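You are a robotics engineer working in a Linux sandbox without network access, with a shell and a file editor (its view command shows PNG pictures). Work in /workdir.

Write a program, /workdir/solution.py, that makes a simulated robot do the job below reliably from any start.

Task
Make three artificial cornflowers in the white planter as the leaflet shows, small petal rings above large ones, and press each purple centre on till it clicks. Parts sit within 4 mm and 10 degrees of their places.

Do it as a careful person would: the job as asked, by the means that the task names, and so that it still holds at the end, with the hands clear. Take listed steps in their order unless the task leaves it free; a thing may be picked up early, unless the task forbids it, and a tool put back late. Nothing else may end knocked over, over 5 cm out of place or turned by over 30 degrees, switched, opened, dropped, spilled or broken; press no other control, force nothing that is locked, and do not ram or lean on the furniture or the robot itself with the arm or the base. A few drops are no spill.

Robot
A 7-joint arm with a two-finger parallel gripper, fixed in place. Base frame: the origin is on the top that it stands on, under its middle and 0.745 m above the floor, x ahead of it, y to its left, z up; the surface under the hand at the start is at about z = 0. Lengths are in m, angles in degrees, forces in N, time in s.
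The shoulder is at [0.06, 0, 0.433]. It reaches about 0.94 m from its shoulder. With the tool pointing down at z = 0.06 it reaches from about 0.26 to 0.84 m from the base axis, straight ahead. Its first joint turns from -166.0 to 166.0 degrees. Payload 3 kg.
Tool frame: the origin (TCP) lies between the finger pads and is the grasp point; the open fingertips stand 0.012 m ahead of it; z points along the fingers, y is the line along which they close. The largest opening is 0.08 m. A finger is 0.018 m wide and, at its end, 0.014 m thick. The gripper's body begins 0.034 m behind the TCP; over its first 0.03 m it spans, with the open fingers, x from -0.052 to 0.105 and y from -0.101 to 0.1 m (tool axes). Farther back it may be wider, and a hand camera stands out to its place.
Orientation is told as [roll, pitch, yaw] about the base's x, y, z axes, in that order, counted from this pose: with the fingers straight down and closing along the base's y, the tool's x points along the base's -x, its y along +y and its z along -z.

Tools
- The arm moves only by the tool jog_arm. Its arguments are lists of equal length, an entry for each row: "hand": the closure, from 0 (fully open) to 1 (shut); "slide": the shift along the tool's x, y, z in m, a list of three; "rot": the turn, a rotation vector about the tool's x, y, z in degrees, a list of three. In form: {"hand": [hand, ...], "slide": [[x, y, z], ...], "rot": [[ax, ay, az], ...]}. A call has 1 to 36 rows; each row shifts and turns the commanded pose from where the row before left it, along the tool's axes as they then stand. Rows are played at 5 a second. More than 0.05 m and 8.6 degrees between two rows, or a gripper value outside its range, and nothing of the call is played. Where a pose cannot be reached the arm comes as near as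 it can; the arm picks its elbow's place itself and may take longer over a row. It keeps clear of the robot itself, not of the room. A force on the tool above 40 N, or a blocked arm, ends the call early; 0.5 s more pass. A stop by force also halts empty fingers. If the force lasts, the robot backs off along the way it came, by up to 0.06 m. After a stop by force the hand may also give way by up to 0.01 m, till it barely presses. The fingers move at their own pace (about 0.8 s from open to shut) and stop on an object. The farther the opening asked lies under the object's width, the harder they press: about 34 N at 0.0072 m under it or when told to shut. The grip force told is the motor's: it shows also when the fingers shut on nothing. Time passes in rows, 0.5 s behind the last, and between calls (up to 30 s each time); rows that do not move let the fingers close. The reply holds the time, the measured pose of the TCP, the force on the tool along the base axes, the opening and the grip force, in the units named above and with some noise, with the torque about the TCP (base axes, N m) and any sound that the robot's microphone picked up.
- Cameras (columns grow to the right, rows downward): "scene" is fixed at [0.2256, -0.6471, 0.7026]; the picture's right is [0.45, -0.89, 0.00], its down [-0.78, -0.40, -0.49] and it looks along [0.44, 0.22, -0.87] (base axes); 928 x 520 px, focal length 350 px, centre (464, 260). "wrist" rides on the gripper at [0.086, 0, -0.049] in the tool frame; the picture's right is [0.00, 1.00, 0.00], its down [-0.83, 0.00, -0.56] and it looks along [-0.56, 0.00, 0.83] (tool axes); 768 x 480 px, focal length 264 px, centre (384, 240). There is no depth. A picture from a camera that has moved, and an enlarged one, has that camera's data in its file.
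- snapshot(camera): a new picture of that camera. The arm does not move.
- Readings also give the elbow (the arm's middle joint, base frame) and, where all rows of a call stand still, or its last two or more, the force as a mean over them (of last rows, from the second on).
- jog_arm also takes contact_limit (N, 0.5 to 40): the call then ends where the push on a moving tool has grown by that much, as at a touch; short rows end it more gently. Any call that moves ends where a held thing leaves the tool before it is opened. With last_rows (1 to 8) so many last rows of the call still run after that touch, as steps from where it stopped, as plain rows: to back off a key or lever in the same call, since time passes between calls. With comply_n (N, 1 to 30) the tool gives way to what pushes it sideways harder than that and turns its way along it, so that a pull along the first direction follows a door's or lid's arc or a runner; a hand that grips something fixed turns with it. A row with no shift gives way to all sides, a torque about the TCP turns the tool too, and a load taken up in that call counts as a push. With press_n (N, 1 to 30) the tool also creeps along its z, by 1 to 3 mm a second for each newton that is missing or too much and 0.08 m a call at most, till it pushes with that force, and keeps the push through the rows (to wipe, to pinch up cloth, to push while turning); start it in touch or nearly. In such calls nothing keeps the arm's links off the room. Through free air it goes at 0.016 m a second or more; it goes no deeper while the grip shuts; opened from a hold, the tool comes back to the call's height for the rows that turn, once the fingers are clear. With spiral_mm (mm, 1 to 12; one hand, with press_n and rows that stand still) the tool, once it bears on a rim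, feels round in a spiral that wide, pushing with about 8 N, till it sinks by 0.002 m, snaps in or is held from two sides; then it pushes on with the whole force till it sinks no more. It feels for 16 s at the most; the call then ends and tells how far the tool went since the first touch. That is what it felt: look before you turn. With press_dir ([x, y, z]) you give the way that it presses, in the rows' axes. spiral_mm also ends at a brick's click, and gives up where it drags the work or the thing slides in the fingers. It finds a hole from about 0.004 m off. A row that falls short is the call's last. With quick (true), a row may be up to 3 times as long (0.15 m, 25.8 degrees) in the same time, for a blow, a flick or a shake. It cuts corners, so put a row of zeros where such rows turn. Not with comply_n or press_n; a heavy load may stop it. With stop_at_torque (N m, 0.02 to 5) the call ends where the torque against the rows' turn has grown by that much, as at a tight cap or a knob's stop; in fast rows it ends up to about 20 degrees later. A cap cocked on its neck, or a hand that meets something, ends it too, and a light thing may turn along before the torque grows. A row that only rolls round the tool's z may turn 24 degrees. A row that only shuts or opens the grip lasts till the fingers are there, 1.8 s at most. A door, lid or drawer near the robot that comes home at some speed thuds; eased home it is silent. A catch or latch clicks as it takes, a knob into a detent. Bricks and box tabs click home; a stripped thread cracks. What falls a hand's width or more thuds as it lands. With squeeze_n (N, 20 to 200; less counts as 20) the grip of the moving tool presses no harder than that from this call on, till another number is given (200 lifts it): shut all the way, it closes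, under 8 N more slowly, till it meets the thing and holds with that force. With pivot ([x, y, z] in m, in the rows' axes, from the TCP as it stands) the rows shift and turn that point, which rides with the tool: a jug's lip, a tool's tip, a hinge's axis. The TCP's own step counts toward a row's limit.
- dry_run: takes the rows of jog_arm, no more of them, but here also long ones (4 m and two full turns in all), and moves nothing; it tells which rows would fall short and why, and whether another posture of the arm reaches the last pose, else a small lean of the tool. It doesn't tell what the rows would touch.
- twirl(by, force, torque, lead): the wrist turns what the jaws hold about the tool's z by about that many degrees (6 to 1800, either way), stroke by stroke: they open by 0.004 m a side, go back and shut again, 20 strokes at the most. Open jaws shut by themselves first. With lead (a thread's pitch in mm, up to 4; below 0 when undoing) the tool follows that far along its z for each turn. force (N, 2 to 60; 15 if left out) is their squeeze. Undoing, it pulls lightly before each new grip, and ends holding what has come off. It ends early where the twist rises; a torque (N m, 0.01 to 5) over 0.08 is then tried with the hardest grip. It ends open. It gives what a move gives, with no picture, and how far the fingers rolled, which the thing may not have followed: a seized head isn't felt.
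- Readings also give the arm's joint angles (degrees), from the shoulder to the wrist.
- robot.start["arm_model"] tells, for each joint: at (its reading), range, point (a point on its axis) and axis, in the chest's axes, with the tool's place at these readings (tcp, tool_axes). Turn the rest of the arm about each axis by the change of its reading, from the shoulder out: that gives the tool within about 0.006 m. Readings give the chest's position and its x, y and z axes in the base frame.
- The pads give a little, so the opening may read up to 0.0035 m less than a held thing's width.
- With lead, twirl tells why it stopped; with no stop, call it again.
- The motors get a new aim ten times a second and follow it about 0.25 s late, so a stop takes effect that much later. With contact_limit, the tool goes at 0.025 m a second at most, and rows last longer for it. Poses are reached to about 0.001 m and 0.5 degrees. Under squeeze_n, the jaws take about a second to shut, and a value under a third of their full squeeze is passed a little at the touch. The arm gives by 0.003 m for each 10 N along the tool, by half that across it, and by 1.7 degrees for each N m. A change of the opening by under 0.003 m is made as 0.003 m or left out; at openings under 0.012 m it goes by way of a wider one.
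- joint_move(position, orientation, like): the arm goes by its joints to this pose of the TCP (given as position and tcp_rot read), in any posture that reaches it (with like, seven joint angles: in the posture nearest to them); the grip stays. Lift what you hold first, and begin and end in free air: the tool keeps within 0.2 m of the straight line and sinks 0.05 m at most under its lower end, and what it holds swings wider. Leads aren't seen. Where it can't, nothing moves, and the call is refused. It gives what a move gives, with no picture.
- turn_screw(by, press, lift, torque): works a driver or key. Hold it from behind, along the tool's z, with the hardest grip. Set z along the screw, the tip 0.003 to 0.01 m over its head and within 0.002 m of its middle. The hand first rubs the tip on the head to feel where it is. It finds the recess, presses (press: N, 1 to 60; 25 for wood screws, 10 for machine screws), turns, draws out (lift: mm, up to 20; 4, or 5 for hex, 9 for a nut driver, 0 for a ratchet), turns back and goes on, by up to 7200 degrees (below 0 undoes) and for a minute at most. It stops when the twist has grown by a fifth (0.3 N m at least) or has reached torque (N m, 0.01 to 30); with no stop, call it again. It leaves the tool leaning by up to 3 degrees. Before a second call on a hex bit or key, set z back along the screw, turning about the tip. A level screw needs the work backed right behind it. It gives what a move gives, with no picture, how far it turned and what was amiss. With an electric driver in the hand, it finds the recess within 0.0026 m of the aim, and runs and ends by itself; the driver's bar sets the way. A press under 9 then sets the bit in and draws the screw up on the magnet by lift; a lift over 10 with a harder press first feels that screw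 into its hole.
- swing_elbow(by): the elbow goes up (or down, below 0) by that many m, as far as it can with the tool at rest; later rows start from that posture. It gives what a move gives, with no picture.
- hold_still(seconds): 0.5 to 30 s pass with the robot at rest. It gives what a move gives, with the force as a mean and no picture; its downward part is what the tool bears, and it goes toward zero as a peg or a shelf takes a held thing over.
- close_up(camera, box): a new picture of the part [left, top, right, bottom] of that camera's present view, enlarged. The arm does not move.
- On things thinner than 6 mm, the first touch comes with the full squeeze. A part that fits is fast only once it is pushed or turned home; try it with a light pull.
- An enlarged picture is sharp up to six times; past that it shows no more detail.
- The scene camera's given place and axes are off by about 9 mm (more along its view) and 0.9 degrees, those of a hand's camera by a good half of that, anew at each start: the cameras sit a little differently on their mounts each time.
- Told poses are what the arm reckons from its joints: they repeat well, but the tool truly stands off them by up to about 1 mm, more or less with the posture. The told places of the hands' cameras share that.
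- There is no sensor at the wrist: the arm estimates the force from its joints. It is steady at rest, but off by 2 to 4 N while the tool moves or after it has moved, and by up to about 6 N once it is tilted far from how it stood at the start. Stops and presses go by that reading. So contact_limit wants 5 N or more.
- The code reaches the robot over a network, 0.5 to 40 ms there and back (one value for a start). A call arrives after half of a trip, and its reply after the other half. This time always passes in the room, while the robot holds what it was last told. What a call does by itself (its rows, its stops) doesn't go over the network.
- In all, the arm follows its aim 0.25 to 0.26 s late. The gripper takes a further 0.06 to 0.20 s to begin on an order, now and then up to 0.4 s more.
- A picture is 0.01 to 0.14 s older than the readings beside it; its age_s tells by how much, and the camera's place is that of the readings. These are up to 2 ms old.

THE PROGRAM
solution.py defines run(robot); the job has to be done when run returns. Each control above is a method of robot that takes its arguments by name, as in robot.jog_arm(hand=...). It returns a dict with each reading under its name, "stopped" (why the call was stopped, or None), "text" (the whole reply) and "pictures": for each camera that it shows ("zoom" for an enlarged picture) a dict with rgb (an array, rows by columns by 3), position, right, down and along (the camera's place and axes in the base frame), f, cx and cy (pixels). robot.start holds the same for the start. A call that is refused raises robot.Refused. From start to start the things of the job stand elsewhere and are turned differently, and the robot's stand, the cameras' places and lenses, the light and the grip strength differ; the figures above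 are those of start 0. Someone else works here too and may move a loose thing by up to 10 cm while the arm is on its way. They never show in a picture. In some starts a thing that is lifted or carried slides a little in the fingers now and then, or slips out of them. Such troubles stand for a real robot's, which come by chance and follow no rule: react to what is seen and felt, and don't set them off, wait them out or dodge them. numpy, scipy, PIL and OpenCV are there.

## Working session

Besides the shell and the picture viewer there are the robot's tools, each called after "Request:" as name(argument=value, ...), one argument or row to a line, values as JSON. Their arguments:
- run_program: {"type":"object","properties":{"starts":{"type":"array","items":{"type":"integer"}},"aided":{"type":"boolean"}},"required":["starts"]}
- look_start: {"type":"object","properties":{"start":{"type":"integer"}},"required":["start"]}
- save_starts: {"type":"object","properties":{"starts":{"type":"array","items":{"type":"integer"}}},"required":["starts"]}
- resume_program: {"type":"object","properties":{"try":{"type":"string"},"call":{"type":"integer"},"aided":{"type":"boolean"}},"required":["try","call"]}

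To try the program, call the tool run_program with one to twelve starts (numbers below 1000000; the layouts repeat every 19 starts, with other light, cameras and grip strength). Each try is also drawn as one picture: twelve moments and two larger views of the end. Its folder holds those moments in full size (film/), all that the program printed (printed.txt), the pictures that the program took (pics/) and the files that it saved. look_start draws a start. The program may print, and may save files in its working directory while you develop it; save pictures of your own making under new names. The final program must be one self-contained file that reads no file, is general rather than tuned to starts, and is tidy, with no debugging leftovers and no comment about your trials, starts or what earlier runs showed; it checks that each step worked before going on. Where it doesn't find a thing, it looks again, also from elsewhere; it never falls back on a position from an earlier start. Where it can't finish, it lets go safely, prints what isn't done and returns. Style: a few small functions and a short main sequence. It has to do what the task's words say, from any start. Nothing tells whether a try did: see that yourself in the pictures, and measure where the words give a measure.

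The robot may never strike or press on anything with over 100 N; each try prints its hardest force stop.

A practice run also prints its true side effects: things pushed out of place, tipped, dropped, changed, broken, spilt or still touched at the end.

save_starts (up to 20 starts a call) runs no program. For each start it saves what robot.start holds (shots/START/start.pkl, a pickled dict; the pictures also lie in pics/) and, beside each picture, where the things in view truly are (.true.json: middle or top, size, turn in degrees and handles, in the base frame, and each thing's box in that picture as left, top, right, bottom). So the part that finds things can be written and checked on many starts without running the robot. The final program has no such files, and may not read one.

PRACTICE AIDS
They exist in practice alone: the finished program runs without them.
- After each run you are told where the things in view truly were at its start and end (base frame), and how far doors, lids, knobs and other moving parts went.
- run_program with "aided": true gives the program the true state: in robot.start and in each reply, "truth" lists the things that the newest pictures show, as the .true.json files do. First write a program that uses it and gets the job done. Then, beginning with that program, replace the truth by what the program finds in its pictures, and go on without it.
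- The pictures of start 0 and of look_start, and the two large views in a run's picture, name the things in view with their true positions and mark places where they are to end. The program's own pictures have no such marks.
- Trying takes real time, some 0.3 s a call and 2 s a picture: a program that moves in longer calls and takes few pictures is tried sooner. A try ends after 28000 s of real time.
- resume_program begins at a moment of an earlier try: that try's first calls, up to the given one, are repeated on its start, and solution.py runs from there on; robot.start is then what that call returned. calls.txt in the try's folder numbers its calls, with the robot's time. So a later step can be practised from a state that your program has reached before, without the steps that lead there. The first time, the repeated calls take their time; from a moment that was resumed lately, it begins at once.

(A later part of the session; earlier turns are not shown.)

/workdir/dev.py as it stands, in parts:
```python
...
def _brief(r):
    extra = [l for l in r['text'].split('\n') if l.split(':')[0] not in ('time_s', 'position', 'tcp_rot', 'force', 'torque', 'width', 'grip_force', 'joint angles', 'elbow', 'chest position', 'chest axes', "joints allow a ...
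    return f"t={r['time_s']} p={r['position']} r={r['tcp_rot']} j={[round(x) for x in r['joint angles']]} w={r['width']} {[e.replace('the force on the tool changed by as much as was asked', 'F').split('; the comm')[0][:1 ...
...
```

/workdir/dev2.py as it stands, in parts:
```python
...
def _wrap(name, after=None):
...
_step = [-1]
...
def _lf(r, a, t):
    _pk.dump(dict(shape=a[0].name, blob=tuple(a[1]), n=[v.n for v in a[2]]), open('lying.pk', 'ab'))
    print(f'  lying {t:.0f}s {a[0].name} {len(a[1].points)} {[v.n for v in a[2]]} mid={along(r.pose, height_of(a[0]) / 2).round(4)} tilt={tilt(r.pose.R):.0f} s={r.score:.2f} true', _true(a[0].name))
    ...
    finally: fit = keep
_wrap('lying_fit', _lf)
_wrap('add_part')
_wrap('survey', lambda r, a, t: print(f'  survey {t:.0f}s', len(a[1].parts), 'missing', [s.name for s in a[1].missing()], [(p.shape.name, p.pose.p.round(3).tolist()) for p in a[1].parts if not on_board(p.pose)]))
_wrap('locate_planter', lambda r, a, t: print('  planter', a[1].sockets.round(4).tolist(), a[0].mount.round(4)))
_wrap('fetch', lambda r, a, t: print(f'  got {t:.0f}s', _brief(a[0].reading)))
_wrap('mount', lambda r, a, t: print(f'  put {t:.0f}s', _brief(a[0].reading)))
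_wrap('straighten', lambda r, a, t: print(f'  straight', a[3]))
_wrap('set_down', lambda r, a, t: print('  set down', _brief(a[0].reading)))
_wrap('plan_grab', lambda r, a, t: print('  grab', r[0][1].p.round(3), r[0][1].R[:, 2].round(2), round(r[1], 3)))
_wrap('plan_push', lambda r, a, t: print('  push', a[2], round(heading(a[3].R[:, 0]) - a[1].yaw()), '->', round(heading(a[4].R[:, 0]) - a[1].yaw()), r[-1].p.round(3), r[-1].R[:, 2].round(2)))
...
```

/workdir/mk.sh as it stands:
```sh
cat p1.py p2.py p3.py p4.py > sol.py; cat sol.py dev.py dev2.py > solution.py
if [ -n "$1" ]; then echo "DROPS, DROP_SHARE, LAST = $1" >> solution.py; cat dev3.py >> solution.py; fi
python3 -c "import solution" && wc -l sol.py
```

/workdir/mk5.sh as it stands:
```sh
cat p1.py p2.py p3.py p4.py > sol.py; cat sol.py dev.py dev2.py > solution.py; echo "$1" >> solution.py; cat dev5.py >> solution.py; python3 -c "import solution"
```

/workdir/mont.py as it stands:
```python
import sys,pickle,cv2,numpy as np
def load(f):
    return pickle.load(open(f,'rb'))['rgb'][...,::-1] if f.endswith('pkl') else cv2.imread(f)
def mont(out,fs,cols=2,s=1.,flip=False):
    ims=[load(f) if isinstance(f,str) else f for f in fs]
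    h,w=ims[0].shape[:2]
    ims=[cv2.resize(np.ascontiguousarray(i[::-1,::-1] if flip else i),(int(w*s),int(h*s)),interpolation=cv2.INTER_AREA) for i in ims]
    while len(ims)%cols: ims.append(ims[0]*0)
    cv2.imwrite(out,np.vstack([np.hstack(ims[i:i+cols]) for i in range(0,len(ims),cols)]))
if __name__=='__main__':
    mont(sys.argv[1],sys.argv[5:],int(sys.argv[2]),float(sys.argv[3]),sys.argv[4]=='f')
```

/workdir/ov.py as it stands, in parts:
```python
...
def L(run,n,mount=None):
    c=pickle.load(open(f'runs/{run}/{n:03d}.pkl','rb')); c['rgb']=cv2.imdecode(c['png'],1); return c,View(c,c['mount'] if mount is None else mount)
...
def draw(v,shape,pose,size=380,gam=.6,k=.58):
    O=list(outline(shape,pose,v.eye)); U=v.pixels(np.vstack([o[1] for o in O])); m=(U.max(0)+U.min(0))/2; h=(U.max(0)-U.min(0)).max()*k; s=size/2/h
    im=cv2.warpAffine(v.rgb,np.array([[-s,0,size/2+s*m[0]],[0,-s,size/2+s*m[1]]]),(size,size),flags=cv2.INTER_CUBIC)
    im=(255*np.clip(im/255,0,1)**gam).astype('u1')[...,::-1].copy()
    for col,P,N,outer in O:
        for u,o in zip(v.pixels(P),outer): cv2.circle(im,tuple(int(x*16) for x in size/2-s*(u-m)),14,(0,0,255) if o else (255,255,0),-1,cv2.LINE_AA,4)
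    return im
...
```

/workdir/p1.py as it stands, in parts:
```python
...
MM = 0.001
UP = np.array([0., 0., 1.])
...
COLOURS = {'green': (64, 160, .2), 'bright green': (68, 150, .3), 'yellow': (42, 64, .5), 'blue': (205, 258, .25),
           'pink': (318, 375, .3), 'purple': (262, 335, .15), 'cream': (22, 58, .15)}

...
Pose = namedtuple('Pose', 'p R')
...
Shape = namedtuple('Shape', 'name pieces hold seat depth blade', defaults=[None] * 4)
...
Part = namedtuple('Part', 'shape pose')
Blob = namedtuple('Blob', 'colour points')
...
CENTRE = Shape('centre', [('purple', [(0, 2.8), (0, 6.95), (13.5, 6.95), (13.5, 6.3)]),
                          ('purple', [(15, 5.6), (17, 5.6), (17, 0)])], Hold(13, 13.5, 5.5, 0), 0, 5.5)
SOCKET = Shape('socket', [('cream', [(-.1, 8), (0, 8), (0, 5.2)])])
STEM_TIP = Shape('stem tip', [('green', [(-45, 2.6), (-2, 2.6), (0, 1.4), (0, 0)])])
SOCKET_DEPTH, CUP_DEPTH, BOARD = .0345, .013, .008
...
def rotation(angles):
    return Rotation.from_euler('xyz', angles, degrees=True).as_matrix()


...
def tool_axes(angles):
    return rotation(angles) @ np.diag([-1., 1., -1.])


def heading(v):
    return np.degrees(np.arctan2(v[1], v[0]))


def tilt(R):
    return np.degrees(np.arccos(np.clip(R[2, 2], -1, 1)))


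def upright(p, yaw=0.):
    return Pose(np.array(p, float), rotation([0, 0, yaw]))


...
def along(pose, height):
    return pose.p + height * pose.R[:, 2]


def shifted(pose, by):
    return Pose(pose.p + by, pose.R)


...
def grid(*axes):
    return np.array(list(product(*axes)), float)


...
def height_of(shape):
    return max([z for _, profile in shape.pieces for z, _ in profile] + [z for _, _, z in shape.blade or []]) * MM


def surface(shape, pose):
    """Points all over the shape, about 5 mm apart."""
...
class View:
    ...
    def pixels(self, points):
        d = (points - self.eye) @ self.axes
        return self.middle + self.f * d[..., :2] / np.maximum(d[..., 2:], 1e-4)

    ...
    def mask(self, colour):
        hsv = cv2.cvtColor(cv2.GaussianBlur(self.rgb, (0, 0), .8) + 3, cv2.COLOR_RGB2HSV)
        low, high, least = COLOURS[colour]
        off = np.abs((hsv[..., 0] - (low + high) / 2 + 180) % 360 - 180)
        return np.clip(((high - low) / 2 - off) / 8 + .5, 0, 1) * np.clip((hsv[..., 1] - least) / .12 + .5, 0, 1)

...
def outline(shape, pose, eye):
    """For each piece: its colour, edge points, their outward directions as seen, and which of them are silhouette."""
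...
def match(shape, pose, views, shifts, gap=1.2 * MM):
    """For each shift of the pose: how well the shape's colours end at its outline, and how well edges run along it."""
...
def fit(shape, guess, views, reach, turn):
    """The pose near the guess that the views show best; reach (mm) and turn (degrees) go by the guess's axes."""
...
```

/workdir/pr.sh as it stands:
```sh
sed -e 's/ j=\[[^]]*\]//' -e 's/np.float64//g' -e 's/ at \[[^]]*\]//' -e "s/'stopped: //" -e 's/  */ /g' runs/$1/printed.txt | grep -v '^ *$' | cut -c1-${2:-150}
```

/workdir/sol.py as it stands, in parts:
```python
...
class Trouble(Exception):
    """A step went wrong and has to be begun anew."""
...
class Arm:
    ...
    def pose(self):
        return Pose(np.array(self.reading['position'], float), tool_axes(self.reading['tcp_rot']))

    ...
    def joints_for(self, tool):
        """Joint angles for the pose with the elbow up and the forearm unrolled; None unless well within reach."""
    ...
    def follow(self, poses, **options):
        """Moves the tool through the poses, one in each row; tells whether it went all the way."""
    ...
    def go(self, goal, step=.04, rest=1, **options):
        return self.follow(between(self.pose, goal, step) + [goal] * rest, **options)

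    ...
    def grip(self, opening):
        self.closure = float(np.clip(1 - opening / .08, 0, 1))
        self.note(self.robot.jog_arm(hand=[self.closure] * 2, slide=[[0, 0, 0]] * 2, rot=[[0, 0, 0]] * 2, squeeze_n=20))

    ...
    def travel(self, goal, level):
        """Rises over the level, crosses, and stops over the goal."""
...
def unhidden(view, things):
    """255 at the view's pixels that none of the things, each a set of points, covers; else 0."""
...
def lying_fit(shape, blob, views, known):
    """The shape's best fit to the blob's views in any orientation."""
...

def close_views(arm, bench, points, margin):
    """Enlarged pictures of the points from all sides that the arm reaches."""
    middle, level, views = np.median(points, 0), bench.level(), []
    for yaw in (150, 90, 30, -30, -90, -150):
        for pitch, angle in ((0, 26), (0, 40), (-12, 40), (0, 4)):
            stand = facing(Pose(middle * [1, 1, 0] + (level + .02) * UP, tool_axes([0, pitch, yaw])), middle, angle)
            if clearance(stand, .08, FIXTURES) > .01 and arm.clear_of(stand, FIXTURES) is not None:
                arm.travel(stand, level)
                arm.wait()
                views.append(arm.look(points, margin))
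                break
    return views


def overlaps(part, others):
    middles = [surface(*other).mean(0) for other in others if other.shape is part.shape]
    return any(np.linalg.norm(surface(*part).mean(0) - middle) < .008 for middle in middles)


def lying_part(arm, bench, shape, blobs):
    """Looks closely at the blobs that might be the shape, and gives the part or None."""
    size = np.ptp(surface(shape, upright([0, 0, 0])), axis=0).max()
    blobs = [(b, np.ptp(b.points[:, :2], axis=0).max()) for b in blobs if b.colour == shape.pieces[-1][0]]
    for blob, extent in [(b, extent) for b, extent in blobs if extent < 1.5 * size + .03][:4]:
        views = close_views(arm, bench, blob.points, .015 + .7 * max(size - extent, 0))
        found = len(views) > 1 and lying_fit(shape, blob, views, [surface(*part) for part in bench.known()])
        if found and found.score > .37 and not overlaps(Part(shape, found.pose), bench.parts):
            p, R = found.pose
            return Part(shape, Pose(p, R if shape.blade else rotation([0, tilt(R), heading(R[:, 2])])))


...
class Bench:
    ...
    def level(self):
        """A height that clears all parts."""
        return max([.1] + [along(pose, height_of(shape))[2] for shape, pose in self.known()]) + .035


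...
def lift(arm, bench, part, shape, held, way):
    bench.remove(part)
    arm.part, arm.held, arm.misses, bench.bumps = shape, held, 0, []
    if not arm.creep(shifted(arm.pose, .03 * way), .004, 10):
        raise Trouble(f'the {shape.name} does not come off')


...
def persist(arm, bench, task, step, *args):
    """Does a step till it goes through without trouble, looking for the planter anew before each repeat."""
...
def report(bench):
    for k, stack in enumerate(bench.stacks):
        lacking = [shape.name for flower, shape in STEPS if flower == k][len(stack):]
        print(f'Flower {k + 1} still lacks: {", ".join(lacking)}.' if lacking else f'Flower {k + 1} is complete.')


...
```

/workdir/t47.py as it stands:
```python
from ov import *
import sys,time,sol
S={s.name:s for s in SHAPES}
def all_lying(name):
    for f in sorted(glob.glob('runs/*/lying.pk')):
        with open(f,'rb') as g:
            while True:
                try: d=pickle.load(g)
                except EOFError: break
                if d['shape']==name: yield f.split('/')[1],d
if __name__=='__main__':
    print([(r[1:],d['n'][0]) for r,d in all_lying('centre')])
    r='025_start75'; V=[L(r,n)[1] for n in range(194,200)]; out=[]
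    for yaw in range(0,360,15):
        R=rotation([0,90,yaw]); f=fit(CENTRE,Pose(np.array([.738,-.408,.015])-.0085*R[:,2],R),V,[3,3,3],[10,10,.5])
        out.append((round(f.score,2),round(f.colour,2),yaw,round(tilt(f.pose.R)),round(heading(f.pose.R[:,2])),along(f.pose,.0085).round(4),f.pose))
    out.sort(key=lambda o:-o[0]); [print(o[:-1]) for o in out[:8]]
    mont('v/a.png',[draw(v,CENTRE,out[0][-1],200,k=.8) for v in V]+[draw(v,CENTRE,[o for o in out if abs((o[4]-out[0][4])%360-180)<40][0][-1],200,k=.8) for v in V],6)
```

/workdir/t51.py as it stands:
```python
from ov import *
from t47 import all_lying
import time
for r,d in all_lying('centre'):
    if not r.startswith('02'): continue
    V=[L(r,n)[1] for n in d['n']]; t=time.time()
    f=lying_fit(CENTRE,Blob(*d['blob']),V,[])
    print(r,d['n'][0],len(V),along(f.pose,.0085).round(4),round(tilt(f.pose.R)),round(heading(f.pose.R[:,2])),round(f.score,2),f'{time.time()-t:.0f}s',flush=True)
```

```bash
cd /workdir && cat > t52.py <<'E'
from ov import *
import time
r='025_start75'; V=[L(r,n)[1] for n in range(194,200)]; shifts=grid(*[range(-4,5,2)]*3)*MM; out=[]
for lean in (0,45,90,135,180):
  for yaw in range(0,360,30) if 0<lean<180 else [0]:
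    R=rotation([0,lean,yaw]); g=Pose(np.array([.7383,-.4082,.0166])-.0085*R[:,2],R); sc=sum(match(CENTRE,g,V,shifts,1.6*MM)); t=time.time()
    f=fit(CENTRE,shifted(g,shifts[sc.argmax()]),V,[3]*3,[20,20,.5])
    out.append((round(float(f.score),2),round(float(sc.max()),2),lean,yaw,round(tilt(f.pose.R)),round(heading(f.pose.R[:,2])),along(f.pose,.0085).round(4).tolist(),round(time.time()-t,2),f.pose))
out.sort(key=lambda o:-o[0]); [print(o[:-1]) for o in out[:8]]; print()
best=out[0][-1]
out.sort(key=lambda o:-o[1]); [print(o[:-1]) for o in out[:8]]
mont('v/a.png',[draw(v,CENTRE,best,220,k=.8) for v in V],6)
E
python3 t52.py; cat t30.py | head -40; cat t33.py | head -30
```

```text
(0.54, 0.78, 90, 210, 83, -165, [0.739, -0.4076, 0.0143], 0.67)
(0.53, 0.78, 90, 0, 99, 14, [0.7425, -0.4067, 0.0136], 0.64)
(0.53, 0.75, 90, 30, 94, 14, [0.743, -0.4065, 0.0135], 0.66)
(0.46, 0.9, 90, 180, 87, -168, [0.7385, -0.4076, 0.0145], 0.66)
(0.46, 1.19, 135, 180, 137, -179, [0.7382, -0.4083, 0.0169], 0.64)
(0.44, 0.9, 45, 210, 50, -161, [0.7376, -0.4077, 0.0129], 0.69)
(0.44, 1.1, 135, 30, 124, 21, [0.7407, -0.4075, 0.0164], 0.65)
(0.43, 1.12, 135, 210, 134, -148, [0.7379, -0.4071, 0.0163], 0.64)

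(0.46, 1.19, 135, 180, 137, -179, [0.7382, -0.4083, 0.0169], 0.64)
(0.43, 1.12, 135, 210, 134, -148, [0.7379, -0.4071, 0.0163], 0.64)
(0.44, 1.1, 135, 30, 124, 21, [0.7407, -0.4075, 0.0164], 0.65)
(0.42, 1.07, 135, 0, 124, 2, [0.7405, -0.4067, 0.0165], 0.63)
(0.39, 0.99, 45, 0, 45, 9, [0.7397, -0.4074, 0.0146], 0.76)
(0.41, 0.97, 45, 180, 53, -171, [0.7382, -0.4078, 0.013], 0.7)
(0.38, 0.97, 0, 0, 1, 56, [0.7432, -0.4065, 0.0115], 0.72)
(0.4, 0.96, 45, 30, 50, 18, [0.7398, -0.4074, 0.0135], 0.75)
# offline: calibration and first survey from saved pictures
from ov import *
import sol,sys,time
class R0: start=pickle.load(open('shots/0/start.pkl','rb'))
NM={'flower cup':CUP,'leaf pair':LEAF,'flower centre':CENTRE,'large blue petal ring':LARGE_BLUE,'small blue petal ring':SMALL_BLUE,'large yellow petal ring':LARGE_YELLOW,'small yellow petal ring':SMALL_YELLOW,'pink bud ring':BUD,'short flower stem':SHORT,'long flower stem':LONG}
class A(Arm):
    def travel(s,*a): s.n+=1; s.c,s.v=L(s.r,s.n,np.zeros(6)); s.reading={'joint angles':s.joints_for(Pose(np.array(s.c['p']),tool_axes(s.c['e'])))}
    def wait(s): pass
    def look(s,*a): return s.v
for r in sys.argv[1:]:
    r=r.replace('runs/',''); arm=A(R0); arm.r,arm.n=r,1; t0=time.time()
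    S=calibrate(arm,find_planter(L(r,1)[1])); t1=time.time()
    line=[l for l in open(f'runs/{r}/printed.txt') if 'planter [[' in l][0]; S0=np.array(eval(line[line.index('[['):line.index(']]')+2]))
    if S is None: print(r,'FAILED'); continue
    C=[L(r,n,arm.mount) for n in range(9,27)]; V=[c[1] for c in C]; b=Bench(); b.sockets=S; out=[]; rej=[]
    T={tuple(t['centre']):NM[t['name']] for c in C for t in c[0]['truth'] or [] if t['name'] in NM}
    for blob in carve(V,b):
        if all(np.linalg.norm(surface(*part) - np.median(blob.points, 0), axis=1).min() > .016 for part in b.parts):
            p=standing_part(blob,V)
            if p: b.parts.append(p); out.append(round(float(likeness(*p,V)[0]),2))
            else: rej.append(len(blob.points))
    err=max([min(np.linalg.norm((along(p.pose,height_of(p.shape)/2)-t)[:2]) for p in b.parts if p.shape is sh) for t,sh in T.items() if any(p.shape is sh for p in b.parts)] or [0])
    print(r,f'{t1-t0:.0f}s {time.time()-t1:.0f}s dS',np.abs(S-S0).max(0).round(4)*1000,f'z {S[1,2]*1000:.1f}',len(b.parts),[s.name for s in b.missing()],sorted(out)[:4],f'err {err*1000:.1f}',rej,flush=True)
from ov import *
import time,sys,glob
class R: start=pickle.load(open('shots/0/start.pkl','rb'))
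arm=Arm(R); b=Bench(); F=sorted(glob.glob('v/bench_*.pk')); b.sockets,P=pickle.load(open(F[int(sys.argv[1])%19],'rb')); S={s.name:s for s in SHAPES}
b.parts=[Part(S[n],Pose(*p)) for n,p in P]
rs=np.random.RandomState(int(sys.argv[1])); im=np.full((560,860,3),255,'u1'); px=lambda p:(int((p[0]+.05)*1000),int((-.1-p[1])*1000))
O=b.obstacles(); [cv2.circle(im,px(o),1,(90,90,90)) for o in O[O[:,2]<.06]]
def can(pt):
    if plan_fetch(arm,b,k,pt)[1] is not None: return 'd'
    try:
        (_,tool),o=plan_grab(arm,b,pt); arm.part,arm.held=pt.shape,in_line(compose(inverse(tool),pt.pose)); t=plan_set_down(arm,b); r='g'
        q=compose(t,arm.held); arm.part=None; q=Pose(q.p,rotation([0,tilt(q.R),heading(q.R[:,2])]))
        if plan_fetch(arm,b,k,Part(pt.shape,q))[1] is None: r='s'
        cv2.line(im,px(q.p),px(along(q,height_of(sh))),(200,200,200) if r=='g' else (255,0,255),1); cv2.circle(im,px(q.p),2,0,-1)
    except Trouble: r='x' if not arm.part else 'S'
    arm.part=None; return r
for k,sh in STEPS[:3]:
    part=min([p for p in b.parts if p.shape is sh],key=lambda p: np.linalg.norm(p.pose.p - b.sockets[1])); t0=time.time()
    b.parts=[p for p in b.parts if p is not part]; res=''
    while len(res)<12:
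        yaw=rs.uniform(0,360); Rr=rotation([0,92,yaw])
        xy=part.pose.p[:2]+rs.uniform(0,1)*(b.sockets[k][:2]+[0,-.06]-part.pose.p[:2])+rs.normal(size=2)*.02
        p=Pose(np.r_[xy,0],Rr); p=shifted(p,-.02*Rr[:,2]); m=along(p,height_of(sh)/2)
        p=shifted(p,((.008 if m[0]<.25 and m[1]<-.23 else 0)-surface(sh,p)[:,2].min())*UP); Q=surface(sh,p)
        if cKDTree(b.obstacles()).query(Q)[0].min()<.003 or Q[:,1].max()>-.2 or in_planter(Q,b.sockets).any(): continue
        pt=Part(sh,p); r=can(pt)
        res+=r; cv2.line(im,px(p.p),px(along(p,height_of(sh))),dict(d=(0,160,0),g=(255,0,0),x=(0,0,255),s=(255,0,255),S=(0,200,230))[r],2); cv2.circle(im,px(p.p),3,0,-1)
    print(k,sh.name,res,round(time.time()-t0))
    b.stacks[k].append(sh)
cv2.imwrite(f'v/s{sys.argv[1]}.png',im)
```

View /workdir/v/a.png

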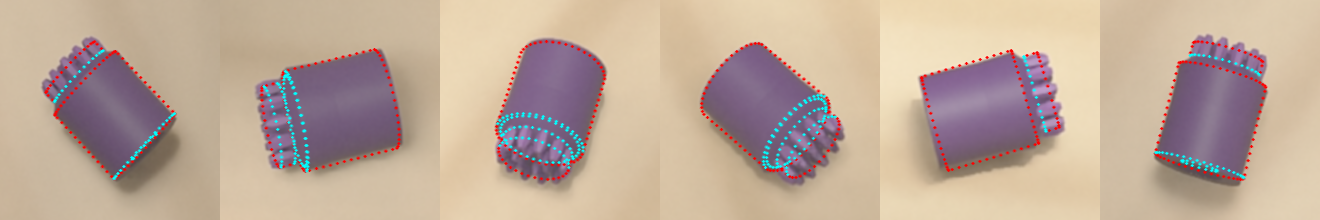

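```bash
cd /workdir && cat > t52.py <<'E'
from ov import *
from t47 import all_lying
import time,sys
def cover(shape,pose,views):
    shares=[]
    for view in views:
        drawn=np.zeros(view.rgb.shape[:2],'f4'); mask=view.mask(shape.pieces[-1][0])
        for _,points,_,_ in outline(shape,pose,view.eye):
            cv2.fillConvexPoly(drawn,cv2.convexHull((16*view.pixels(points)).astype('i4')),1,shift=4)
        near=unhidden(view,[along(pose,height_of(shape)/2)+grid(*[(-.013,.013)]*3)])==0
        shares.append((drawn*mask).sum()/max(np.maximum(drawn,mask*near).sum(),1))
    return np.mean(shares)
C2=CENTRE._replace(pieces=[CENTRE.pieces[0],('purple',[(13.5,5.9),(17.8,5.7),(17.8,0)])])
shifts=grid(*[range(-4,5,2)]*3)*MM
for r,d in all_lying('centre'):
  V=[L(r,n)[1] for n in d['n']]; mid=np.median(d['blob'][1],0); out=[]; print(r,d['n'][0],len(V),mid.round(4))
  f=lying_fit(CENTRE,Blob(*d['blob']),V,[]); mid=along(f.pose,.0085)
  for lean in (0,45,90,135,180):
   for yaw in range(0,360,30) if 0<lean<180 else [0]:
    R=rotation([0,lean,yaw]); g=Pose(mid-.0085*R[:,2],R); sc=sum(match(CENTRE,g,V,shifts,1.6*MM))
    f=fit(CENTRE,shifted(g,shifts[sc.argmax()]),V,[3]*3,[20,20,.5])
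    out.append((round(float(cover(C2,f.pose,V)),3),round(float(cover(CENTRE,f.pose,V)),3),round(float(f.score),2),lean,yaw,round(tilt(f.pose.R)),round(heading(f.pose.R[:,2])),along(f.pose,.0085).round(4).tolist()))
  out.sort(key=lambda o:-o[0]); [print('  ',o) for o in out[:6]]
E
python3 t52.py
```

```text
025_start75 194 6 [ 0.7393 -0.4065  0.0164]
   (0.889, 0.863, 0.54, 90, 210, 83, -165, [0.739, -0.4076, 0.0142])
   (0.888, 0.863, 0.56, 90, 180, 83, -168, [0.7389, -0.4075, 0.0142])
   (0.811, 0.822, 0.4, 45, 30, 50, 19, [0.7398, -0.4074, 0.0135])
   (0.799, 0.816, 0.39, 45, 0, 43, 5, [0.7396, -0.4078, 0.0165])
   (0.791, 0.799, 0.46, 135, 180, 137, -180, [0.7382, -0.4083, 0.0169])
   (0.787, 0.805, 0.41, 45, 180, 53, -171, [0.7381, -0.4078, 0.013])
025_start75 233 3 [ 0.764 -0.464  0.017]
   (0.636, 0.643, 0.45, 45, 210, 40, -149, [0.7654, -0.4568, 0.0178])
   (0.633, 0.645, 0.44, 45, 90, 42, 90, [0.7631, -0.46, 0.0184])
   (0.615, 0.62, 0.33, 135, 0, 146, 1, [0.7673, -0.4584, 0.0155])
   (0.615, 0.625, 0.37, 135, 270, 138, -90, [0.7632, -0.462, 0.0162])
   (0.609, 0.618, 0.36, 135, 30, 138, 27, [0.7667, -0.4564, 0.0164])
   (0.609, 0.616, 0.36, 135, 300, 145, -69, [0.7636, -0.4618, 0.0183])
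025_start76 286 6 [ 0.6283 -0.4357  0.017 ]
   (0.652, 0.659, 0.59, 0, 0, 0, -167, [0.6291, -0.4367, 0.0161])
   (0.646, 0.656, 0.62, 180, 0, 180, 92, [0.6291, -0.4367, 0.0127])
   (0.6, 0.605, 0.43, 45, 270, 38, -93, [0.6293, -0.434, 0.0168])
   (0.599, 0.603, 0.43, 45, 90, 38, 89, [0.629, -0.4394, 0.0168])
   (0.594, 0.597, 0.42, 45, 240, 38, -121, [0.6304, -0.4344, 0.0168])
   (0.592, 0.596, 0.42, 45, 0, 39, -2, [0.6263, -0.4366, 0.017])
```

```bash
cd /workdir && cat > t53.py <<'E'
from ov import *
ims=[]
for r,ns,p in (('025_start75',range(233,236),[.7633,-.4583,.008]),('025_start76',range(286,289),[.6291,-.4367,.0077])):
    for n in ns:
        v=L(r,n)[1]; ims.append(draw(v,CENTRE,upright(p),200,k=.9))
        v2=L(r,n)[1]; v2.rgb=np.dstack([v.mask('purple')*255]*3).astype('f4'); ims.append(draw(v2,CENTRE,upright(p),200,k=.9))
mont('v/a.png',ims,6)
E
python3 t53.py
```

```text
(no output)
```

View /workdir/v/a.png

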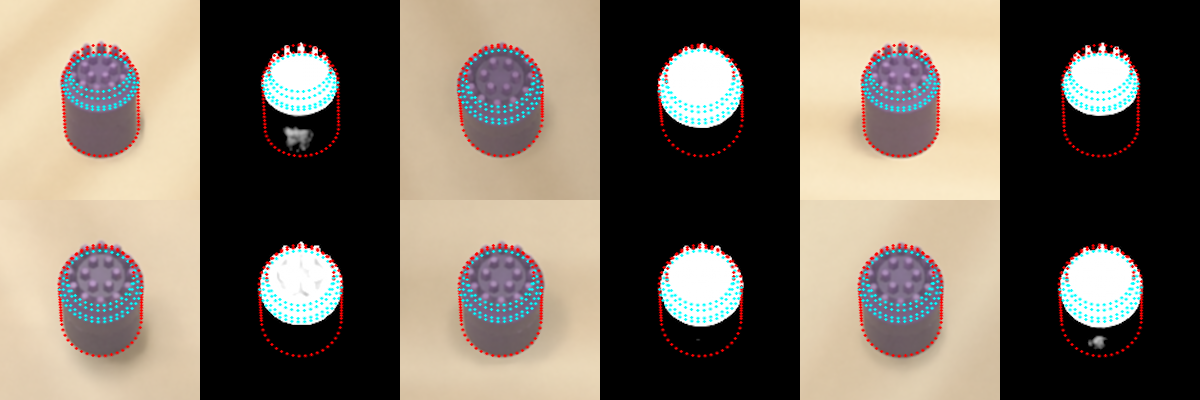

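```bash
cd /workdir && python3 - <<'E'
s=open('t52.py').read()
s=s.replace("C2=CENTRE._replace(pieces=[CENTRE.pieces[0],('purple',[(13.5,5.9),(17.8,5.7),(17.8,0)])])","COLOURS['dull']=(255,372,.08)\nC2=CENTRE._replace(pieces=[('dull',CENTRE.pieces[0][1]),('dull',[(13.5,5.9),(17.8,5.7),(17.8,0)])]); C3=CENTRE._replace(pieces=[('dull',p) for _,p in CENTRE.pieces])")
s=s.replace("cover(CENTRE,f.pose,V)","cover(C3,f.pose,V)").replace("f=lying_fit(CENTRE,Blob(*d['blob']),V,[]); mid=along(f.pose,.0085)","pass").replace("match(CENTRE,g","match(C3,g").replace("fit(CENTRE,shifted","fit(C3,shifted").replace("out[:6]","out[:5]")
open('t52.py','w').write(s)
E
python3 t52.py
```

```text
025_start75 194 6 [ 0.7393 -0.4065  0.0164]
   (0.925, 0.885, 0.51, 90, 210, 88, -164, [0.7392, -0.4076, 0.0141])
   (0.923, 0.882, 0.56, 90, 180, 84, -168, [0.7389, -0.4075, 0.0142])
   (0.837, 0.848, 0.41, 45, 30, 50, 18, [0.7398, -0.4073, 0.014])
   (0.82, 0.833, 0.42, 45, 180, 53, -170, [0.7381, -0.4078, 0.0126])
   (0.816, 0.817, 0.4, 45, 0, 44, 5, [0.7398, -0.4071, 0.0129])
025_start75 233 3 [ 0.764 -0.464  0.017]
   (0.899, 0.895, 0.65, 0, 0, 0, -177, [0.7633, -0.4583, 0.016])
   (0.836, 0.853, 0.75, 180, 0, 179, -20, [0.7633, -0.4583, 0.0125])
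   (0.689, 0.711, 0.32, 45, 330, 41, -31, [0.7649, -0.4591, 0.0146])
   (0.688, 0.711, 0.37, 90, 270, 90, -91, [0.7634, -0.46, 0.0144])
   (0.687, 0.709, 0.3, 45, 300, 44, -57, [0.7645, -0.4591, 0.0153])
025_start76 286 6 [ 0.6283 -0.4357  0.017 ]
   (0.902, 0.903, 0.66, 0, 0, 1, 50, [0.6291, -0.4367, 0.0161])
   (0.884, 0.898, 0.78, 180, 0, 180, 121, [0.6291, -0.4367, 0.0126])
   (0.696, 0.712, 0.33, 135, 90, 139, 90, [0.6292, -0.4347, 0.0155])
   (0.689, 0.705, 0.35, 135, 210, 135, -149, [0.6284, -0.437, 0.0135])
   (0.686, 0.701, 0.34, 135, 270, 142, -89, [0.6291, -0.4388, 0.0162])
```

```bash
cd /workdir && python3 - <<'E'
s=open('p1.py').read()
s=s.replace("""'pink': (318, 375, .3), 'purple': (262, 335, .15), 'cream': (22, 58, .15)}""","""'pink': (318, 375, .3), 'purple': (262, 335, .15), 'dull purple': (255, 372, .08), 'cream': (22, 58, .15)}""")
s=s.replace("""SOCKET = Shape('socket'""","""CENTRE_OUTLINE = Shape('centre', [('dull purple', CENTRE.pieces[0][1]),
                                  ('dull purple', [(13.5, 5.9), (17.8, 5.7), (17.8, 0)])])
SOCKET = Shape('socket'""",1)
open('p1.py','w').write(s)
s=open('p3.py').read()
s=s.replace('''def close_views(''','''def covering(shape, pose, view):
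    """How well the silhouette of a small shape of convex pieces and the patch of its colour cover each other."""
    drawn, mask = np.zeros(view.rgb.shape[:2], 'f4'), view.mask(shape.pieces[0][0])
    for _, points, _, _ in outline(shape, pose, view.eye):
        cv2.fillConvexPoly(drawn, cv2.convexHull((16 * view.pixels(points)).astype('i4')), 1, shift=4)
    near = unhidden(view, [along(pose, height_of(shape) / 2) + grid(*[(-.013, .013)] * 3)]) == 0
    return (drawn * mask).sum() / max(np.maximum(drawn, mask * near).sum(), 1)


def lying_centre(blob, views):
    """A centre's best fit in any orientation; it is nearly as wide as long, so its silhouette and footing decide."""
    def merit(found):
        low = surface(CENTRE_OUTLINE, found.pose)[:, 2].min()
        cover = np.mean([covering(CENTRE_OUTLINE, found.pose, view) for view in views])
        return cover - 15 * min(abs(low), abs(low - BOARD), .003)

    def best(middle, turns):
        poses = [Pose(middle - height_of(CENTRE) / 2 * R[:, 2], R) for R in rotation(turns)]
        return max((fit(CENTRE_OUTLINE, pose, views, [5] * 3, [20, 20, .5]) for pose in poses), key=merit)
    upright_or_flat = np.vstack([grid([0], [0, 180], [0]), grid([0], [90], range(0, 360, 30))])
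    first = best(np.median(blob.points, 0), upright_or_flat)
    turns = np.vstack([upright_or_flat, grid([0], [55, 125], range(0, 360, 45))])
    return max(first, best(along(first.pose, height_of(CENTRE) / 2), turns), key=merit)


def close_views(''')
old=s[s.index("        found = len(views) > 1 and lying_fit("):s.index("            p, R = found.pose\n")]
new='''        if len(views) < 2:
            continue
        known = [surface(*part) for part in bench.known()]
        found = lying_centre(blob, views) if shape is CENTRE else lying_fit(shape, blob, views, known)
        if found.score > .37 and not overlaps(Part(shape, found.pose), bench.parts):
'''
s=s.replace(old,new)
open('p3.py','w').write(s)
s=open('t51.py').read().replace("lying_fit(CENTRE,Blob(*d['blob']),V,[])","lying_centre(Blob(*d['blob']),V)"); open('t51.py','w').write(s)
s=open('dev2.py').read()
s=s.replace("_wrap('lying_fit', _lf)\n","""_wrap('lying_fit', _lf)
_lying_centre = lying_centre
def lying_centre(blob, views):
    global fit
    keep, fit, t = fit, _fit, _time.process_time()
    try: r = _lying_centre(blob, views)
    finally: fit = keep
    _lf(r, (CENTRE, blob, views), _time.process_time() - t); print('  cover', [round(float(covering(CENTRE_OUTLINE, r.pose, v)), 2) for v in views], 'heading', round(heading(r.pose.R[:, 2]))); return r
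""")
open('dev2.py','w').write(s)
E
bash mk.sh; python3 t51.py; awk 'length>120' sol.py
```

```text
1390 sol.py
025_start75 194 6 [ 0.7392 -0.4075  0.0141] 87 -165 0.61 17s
025_start75 233 3 [ 0.7633 -0.4582  0.016 ] 1 147 0.63 8s
025_start76 286 6 [ 0.6291 -0.4367  0.0161] 1 -135 0.66 16s
```

```bash
cd /workdir && python3 - <<'E'
s=open('dev5.py').read()
i=s.index("    try:\n")
s=s[:i]+'''    _step[0] = 15
    arm.grip(.012); lift(arm, bench, part, CENTRE, held, UP)
    if persist(arm, bench, 'Adding the centre', add_part, 2, CENTRE):
        persist(arm, bench, 'Checking', straighten, 2)
    persist(arm, bench, 'Clearing the hand', leave); report(bench)
_low_way = low_way
def low_way(arm, bench, goal):
    way = _low_way(arm, bench, goal)
    if SHARES:
        arm.follow(way[:max(1, int(len(way) * SHARES.pop(0)))])
        print('  DEV drop at', _brief(arm.reading), 'tilt', round(tilt(arm.pose.R @ arm.held.R))); arm.part = None; arm.grip(arm.reading['width'] + .02)
        raise Trouble('dev drop')
    return way
'''
open('dev5.py','w').write(s)
E
bash mk5.sh "SHARES=[.35, .3]; $(cat s69.txt)"
```

```text
(no output)
```

Request:
resume_program(
  try="025_start69",
  call=862,
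)

```text
start 69: the program ran to its end; ended at 1548 s after 223 calls; force stops 0; side effects: none; picture: runs/033_start69/film.png
truly, at the start (base frame, m): flower planter middle [0.425, -0.346, 0.029], turned 22.0 degrees; short flower stem middle [0.136, -0.241, 0.073], turned -3.0 degrees; leaf pair middle [0.077, -0.308, 0.024], turned 5.0 degrees; flower cup middle [0.052, -0.427, 0.033], turned -3.0 degrees; large blue petal ring middle [0.766, -0.252, 0.015], turned 0.0 degrees; small blue petal ring middle [0.629, -0.34, 0.016], turned 0.0 degrees; long flower stem middle [0.209, -0.247, 0.091], turned -3.0 degrees; leaf pair middle [0.189, -0.314, 0.024], turned -9.0 degrees; flower cup middle [0.127, -0.431, 0.033], turned -3.0 degrees; large yellow petal ring middle [0.656, -0.252, 0.015], turned 0.0 degrees; small yellow petal ring middle [0.781, -0.34, 0.016], turned 0.0 degrees; short flower stem middle [0.062, -0.237, 0.073], turned -3.0 degrees; leaf pair middle [0.13, -0.366, 0.024], turned 0.0 degrees; flower cup middle [0.202, -0.435, 0.033], turned -3.0 degrees; pink bud ring middle [0.705, -0.36, 0.02], turned 0.0 degrees; flower centre middle [0.63, -0.435, 0.017], turned 0.0 degrees
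truly, at the end (base frame, m): flower planter middle [0.425, -0.346, 0.029], turned 22.0 degrees; short flower stem middle [0.511, -0.311, 0.085], turned 36.0 degrees; leaf pair middle [0.511, -0.311, 0.096], turned 57.0 degrees; flower cup middle [0.51, -0.311, 0.162], turned 33.0 degrees; large blue petal ring middle [0.339, -0.381, 0.168], turned -86.0 degrees; small blue petal ring middle [0.34, -0.38, 0.178], turned 165.0 degrees; long flower stem middle [0.425, -0.346, 0.103], turned 7.0 degrees; leaf pair middle [0.34, -0.38, 0.096], turned 47.0 degrees; flower cup middle [0.425, -0.346, 0.197], turned 41.0 degrees; large yellow petal ring middle [0.426, -0.347, 0.203], turned -62.0 degrees; small yellow petal ring middle [0.425, -0.346, 0.213], turned -9.0 degrees; short flower stem middle [0.34, -0.38, 0.085], turned 12.0 degrees; leaf pair middle [0.425, -0.345, 0.118], turned 7.0 degrees; flower cup middle [0.339, -0.38, 0.162], turned 16.0 degrees; pink bud ring middle [0.511, -0.311, 0.173], turned -16.0 degrees; flower centre middle [0.339, -0.38, 0.188], turned -5.0 degrees
3, -0.5, -23.2] j=[-37, 18, 2, 128, -2, 33, -10] w=0.0252 
  fit centre [56, 57] at [ 0.5102 -0.3124  0.1811] d=[ 0.2 -0.1  1.5] tilt=0.4 s=0.63 c=0.69
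   ! t=1490.4 p=[0.5107, -0.3137, 0.2101] r=[0.0, -0.3, -15.0] j=[-36, 21, 2, 128, -1, 31, -19] w=0.001 ['stopped in row 11: F']
   ! t=1496.6 p=[0.5112, -0.3133, 0.21] r=[-0.1, -0.2, -14.9] j=[-36, 21, 2, 128, -1, 32, -19] w=0.001 ['stopped in row 10: F']
   ! t=1504.5 p=[0.5129, -0.3148, 0.2089] r=[-0.2, -0.1, -15.3] j=[-36, 21, 1, 127, -1, 32, -19] w=0.001 ['heard: snap', 'stopped in row 17: F']
  fit centre [58, 59] at [ 0.5129 -0.3118  0.1799] d=[ 2.9 -0.5  0.3] tilt=2.0 s=0.65 c=0.65
Checking: a flower was leaning.
  planter [[0.3393, -0.3811, 0.0548], [0.4247, -0.3468, 0.0548], [0.51, -0.3124, 0.0548]] [-0.001  -0.0032 -0.0022  0.0015 -0.0024  0.0026]
  fit centre [62, 63] at [ 0.5098 -0.3121  0.1799] d=[-0.   0.4  0.3] tilt=1.5 s=0.59 c=0.63
  straight 2
Flower 1 is complete.
Flower 2 is complete.
Flower 3 is complete.
mem 387
```

```bash
cd /workdir; bash pr.sh 033_start69 170 | grep -v planter | head -24
```

```text
t=1256.3 p=[0.7777, -0.4348, 0.0275] r=[-0.4, 29.5, 153.0] w=0.032 
== 2 centre t=1260.4
 DEV drop at t=1264.7 p=[0.667, -0.3862, 0.0618] r=[-4.5, -1.2, 71.3] w=0.0134 tilt 31
Adding the centre: dev drop.
 fit centre [3, 4] d=[-1.1 -5.8 -5.1] tilt=0.6 s=0.34 c=-0.01
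 survey 7s 1 missing [] []
 fit centre [23, 24] d=[-0.2 0.3 -0.1] tilt=0.9 s=0.63 c=0.54
 got 1s t=1344.5 p=[0.6709, -0.3797, 0.0554] r=[-0.2, -0.5, 9.6] w=0.0133 
 DEV drop at t=1347.1 p=[0.6426, -0.3683, 0.1312] r=[-0.3, -0.5, 4.1] w=0.0133 tilt 1
 ! t=1348.2 p=[0.6426, -0.3684, 0.1311] r=[-0.3, -0.5, 4.1] w=0.0334 ['heard: thud']
Adding the centre: dev drop.
 fit centre [27, 28] d=[-0.1 -3.9 -7.3] tilt=0.4 s=0.36 c=-0.02
 survey 7s 1 missing [] []
 fit centre [47, 48] d=[ 0.3 0.1 -0.4] tilt=0.4 s=0.57 c=0.47
Adding the centre: the centre does not come off.
 fit pin [52, 53] d=[-0.7 0.5 0. ] tilt=0.3 s=0.65 c=0.45
 put 1s t=1473.5 p=[0.5096, -0.3119, 0.2256] r=[-0.3, -0.5, -23.2] w=0.0252 
 fit centre [56, 57] d=[ 0.2 -0.1 1.5] tilt=0.4 s=0.63 c=0.69
 ! t=1490.4 p=[0.5107, -0.3137, 0.2101] r=[0.0, -0.3, -15.0] w=0.001 ['stopped in row 11: F']
 ! t=1496.6 p=[0.5112, -0.3133, 0.21] r=[-0.1, -0.2, -14.9] w=0.001 ['stopped in row 10: F']
 ! t=1504.5 p=[0.5129, -0.3148, 0.2089] r=[-0.2, -0.1, -15.3] w=0.001 ['heard: snap', 'stopped in row 17: F']
 fit centre [58, 59] d=[ 2.9 -0.5 0.3] tilt=2.0 s=0.65 c=0.65
Checking: a flower was leaning.
 fit centre [62, 63] d=[-0. 0.4 0.3] tilt=1.5 s=0.59 c=0.63
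```

```bash
cd /workdir && grep -B3 -A1 "does not come off" runs/033_start69/printed.txt | cut -c1-220; grep -n "14[0-4][0-9]\.[0-9] s" runs/033_start69/calls.txt | sed -n '18,40p' | tr '\n' ';'; python3 - <<'E'
s=open('dev5.py').read()
i=s.index("    if SHARES:")
s=s[:i]+'''    if SPOTS:
        x, y, yaw = SPOTS.pop(0)
        tools = [Pose(np.array([x, y, .05]), tool_axes([0, pitch, yaw])) for pitch in (-40, -20, 0, 20, 40)]
        tool = min((t for t in tools if arm.joints_for(t) is not None), key=lambda t: abs(tilt(t.R @ arm.held.R) - 90))
        arm.travel(tool, bench.level()); arm.go(tool, .02)
        print('  DEV drop at', _brief(arm.reading), 'tilt', round(tilt(arm.pose.R @ arm.held.R))); arm.part = None; arm.grip(arm.reading['width'] + .02)
        raise Trouble('dev drop')
    return way
'''
open('dev5.py','w').write(s)
E
bash mk5.sh "SPOTS=[(.67,-.40,0),(.60,-.50,90)]; $(cat s69.txt)"
```

```text
  fit centre [27, 28] at [ 0.5114 -0.3161  0.1723] d=[-0.1 -3.9 -7.3] tilt=0.4 s=0.36 c=-0.02
  survey 7s 1 missing [] []
  fit centre [47, 48] at [ 0.643  -0.3692  0.0078] d=[ 0.3  0.1 -0.4] tilt=0.4 s=0.57 c=0.47
Adding the centre: the centre does not come off.
  planter [[0.3393, -0.3811, 0.0548], [0.4247, -0.3468, 0.0548], [0.51, -0.3124, 0.0548]] [-0.001  -0.0032 -0.0022  0.0015 -0.0024  0.0026]
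997:997 1435.1 s jog_arm;998:998 1437.6 s jog_arm;999:999 1439.3 s jog_arm;1000:1000 1441.7 s joint_move;1001:1001 1442.7 s hold_still;1002:1002 1442.7 s close_up;1003:1003 1443.2 s close_up;
```

Request:
resume_program(
  try="025_start69",
  call=862,
)

```text
start 69: the program ran to its end; ended at 1822 s after 358 calls; force stops 0; side effects: none; picture: runs/034_start69/film.png
truly, at the start (base frame, m): flower planter middle [0.425, -0.346, 0.029], turned 22.0 degrees; short flower stem middle [0.136, -0.241, 0.073], turned -3.0 degrees; leaf pair middle [0.077, -0.308, 0.024], turned 5.0 degrees; flower cup middle [0.052, -0.427, 0.033], turned -3.0 degrees; large blue petal ring middle [0.766, -0.252, 0.015], turned 0.0 degrees; small blue petal ring middle [0.629, -0.34, 0.016], turned 0.0 degrees; long flower stem middle [0.209, -0.247, 0.091], turned -3.0 degrees; leaf pair middle [0.189, -0.314, 0.024], turned -9.0 degrees; flower cup middle [0.127, -0.431, 0.033], turned -3.0 degrees; large yellow petal ring middle [0.656, -0.252, 0.015], turned 0.0 degrees; small yellow petal ring middle [0.781, -0.34, 0.016], turned 0.0 degrees; short flower stem middle [0.062, -0.237, 0.073], turned -3.0 degrees; leaf pair middle [0.13, -0.366, 0.024], turned 0.0 degrees; flower cup middle [0.202, -0.435, 0.033], turned -3.0 degrees; pink bud ring middle [0.705, -0.36, 0.02], turned 0.0 degrees; flower centre middle [0.63, -0.435, 0.017], turned 0.0 degrees
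truly, at the end (base frame, m): flower planter middle [0.425, -0.346, 0.029], turned 22.0 degrees; short flower stem middle [0.51, -0.311, 0.085], turned 38.0 degrees; leaf pair middle [0.51, -0.311, 0.096], turned 58.0 degrees; flower cup middle [0.511, -0.311, 0.162], turned 33.0 degrees; large blue petal ring middle [0.339, -0.381, 0.168], turned -86.0 degrees; small blue petal ring middle [0.34, -0.38, 0.178], turned 165.0 degrees; long flower stem middle [0.425, -0.346, 0.103], turned 7.0 degrees; leaf pair middle [0.34, -0.38, 0.096], turned 47.0 degrees; flower cup middle [0.425, -0.346, 0.197], turned 41.0 degrees; large yellow petal ring middle [0.426, -0.347, 0.203], turned -62.0 degrees; small yellow petal ring middle [0.425, -0.346, 0.213], turned -9.0 degrees; short flower stem middle [0.34, -0.38, 0.085], turned 12.0 degrees; leaf pair middle [0.425, -0.345, 0.118], turned 7.0 degrees; flower cup middle [0.339, -0.38, 0.162], turned 16.0 degrees; pink bud ring middle [0.511, -0.311, 0.173], turned -19.0 degrees; flower centre middle [0.339, -0.38, 0.188], turned -5.0 degrees
ow 6: the arm is stretched; short by 0.005 m and 0.0 degrees)']
  fit centre [98, 99] at [ 0.5107 -0.3124  0.1818] d=[ 0.6 -0.3  2.2] tilt=1.2 s=0.60 c=0.69
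   ! t=1765.2 p=[0.5108, -0.3131, 0.2102] r=[0.3, -0.4, -14.7] j=[-35, 20, 0, 128, 1, 31, -21] w=0.001 ['stopped in row 10: F']
   ! t=1772.2 p=[0.5121, -0.3134, 0.2098] r=[-0.2, 0.0, -14.6] j=[-34, 21, -1, 127, 0, 32, -20] w=0.001 ['stopped in row 13: F']
   ! t=1779.9 p=[0.513, -0.3135, 0.2088] r=[0.0, -0.7, -15.2] j=[-34, 21, 0, 128, 1, 31, -20] w=0.001 ['heard: snap', 'stopped in row 16: F']
  fit centre [100, 101] at [ 0.5122 -0.3095  0.1803] d=[3.2 1.9 0.7] tilt=2.3 s=0.65 c=0.68
Checking: a flower was leaning.
  planter [[0.3393, -0.3811, 0.0548], [0.4247, -0.3468, 0.0548], [0.51, -0.3124, 0.0548]] [-0.001  -0.0032 -0.0022  0.0015 -0.0024  0.0026]
  fit centre [104, 105] at [ 0.5101 -0.3119  0.18  ] d=[0.3 0.4 0.4] tilt=1.9 s=0.60 c=0.66
  straight 2
Flower 1 is complete.
Flower 2 is complete.
Flower 3 is complete.
mem 393
```

```bash
cd /workdir; bash pr.sh 034_start69 210 | grep -v planter | head -34
```

```text
t=1256.3 p=[0.7777, -0.4348, 0.0275] r=[-0.4, 29.5, 153.0] w=0.032 
== 2 centre t=1260.4
 ! t=1270.2 p=[0.6715, -0.4008, 0.0521] r=[-0.2, -20.1, 0.0] w=0.0133 ['the wrist leant on something, up to 8 N']
 DEV drop at t=1270.2 p=[0.6715, -0.4008, 0.0521] r=[-0.2, -20.1, 0.0] w=0.0133 ['the wrist leant on something, up to 8 N'] tilt 50
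 ! t=1271.3 p=[0.6715, -0.4007, 0.0517] r=[-0.2, -20.1, 0.3] w=0.0334 ['the wrist leant on something, up to 9 N']
Adding the centre: dev drop.
 ! t=1272.4 p=[0.6719, -0.4007, 0.0525] r=[-0.4, -20.4, 0.3] w=0.0533 ['the wrist leant on something, up to 12 N']
 ! t=1275.1 p=[0.6703, -0.4003, 0.1002] r=[-0.3, -20.1, 0.3] w=0.0533 ['the wrist leant on something, up to 12 N']
 fit centre [3, 4] d=[ 1.7 -6.1 -3.4] tilt=0.9 s=0.34 c=0.00
 survey 7s 1 missing [] []
 fit centre [23, 24] d=[ 1.8 -0.3 -1.6] tilt=0.3 s=0.48 c=0.40
 lying 16s centre 54 [25, 26, 27, 28, 29, 30] mid=[ 0.6695 -0.4042 0.0152] tilt=88 s=0.64 true []
 cover [0.92, 0.94, 0.94, 0.94, 0.93, 0.92] heading -167
 fit centre [31, 32] d=[-0.6 -0. -0.3] tilt=87.9 s=0.63 c=0.64
 got 1s t=1408.4 p=[0.6653, -0.4047, 0.0496] r=[-0.1, 0.2, 12.5] w=0.0133 
 got 18s t=1408.4 p=[0.6653, -0.4047, 0.0496] r=[-0.1, 0.2, 12.5] w=0.0133 
 DEV drop at t=1416.5 p=[0.5997, -0.4993, 0.0504] r=[0.0, 0.1, 90.2] w=0.0133 tilt 88
Adding the centre: dev drop.
 fit centre [35, 36] d=[ 1.2 -6.2 -3. ] tilt=0.7 s=0.36 c=-0.02
 survey 7s 1 missing [] []
 fit centre [55, 56] d=[-2.7 -0.1 -1.3] tilt=0.2 s=0.40 c=0.29
 lying 17s centre 54 [57, 58, 59, 60, 61, 62] mid=[ 0.5958 -0.5464 0.0074] tilt=86 s=0.64 true []
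 cover [0.93, 0.95, 0.94, 0.92, 0.92, 0.93] heading -10
 grab [ 0.594 -0.546 0.013] [ 0. 0. -1.] 0.024
 set down t=1579.3 p=[0.4798, -0.5395, 0.0397] r=[0.2, -0.1, -90.0] w=0.0343 
Adding the centre: the centre lay awkwardly and had to be moved.
 fit centre [65, 66] d=[ 1.5 -6.9 -1.4] tilt=0.6 s=0.36 c=-0.01
 lying 17s centre 182 [85, 86, 87, 88, 89, 90] mid=[ 0.4792 -0.5423 0.007 ] tilt=85 s=0.63 true []
 cover [0.94, 0.93, 0.93, 0.93, 0.9, 0.93] heading -89
 survey 31s 1 missing [] [('centre', [0.479, -0.534, 0.006])]
 fit centre [91, 92] d=[0.3 0.2 0.2] tilt=85.8 s=0.64 c=0.71
 got 1s t=1710.3 p=[0.4791, -0.5471, 0.0428] r=[-0.1, -0.7, 91.0] w=0.0132 
 fit pin [94, 95] d=[-0.1 1. -0.4] tilt=0.3 s=0.72 c=0.45
 ! t=1743.1 p=[0.534, -0.3078, 0.1978] r=[1.7, 85.6, 8.9] w=0.0252 ['out of reach, approached as far as the arm can: row 6 (row 6: the arm is stretched; short by 0.005 m and 0.0 degrees)']
```

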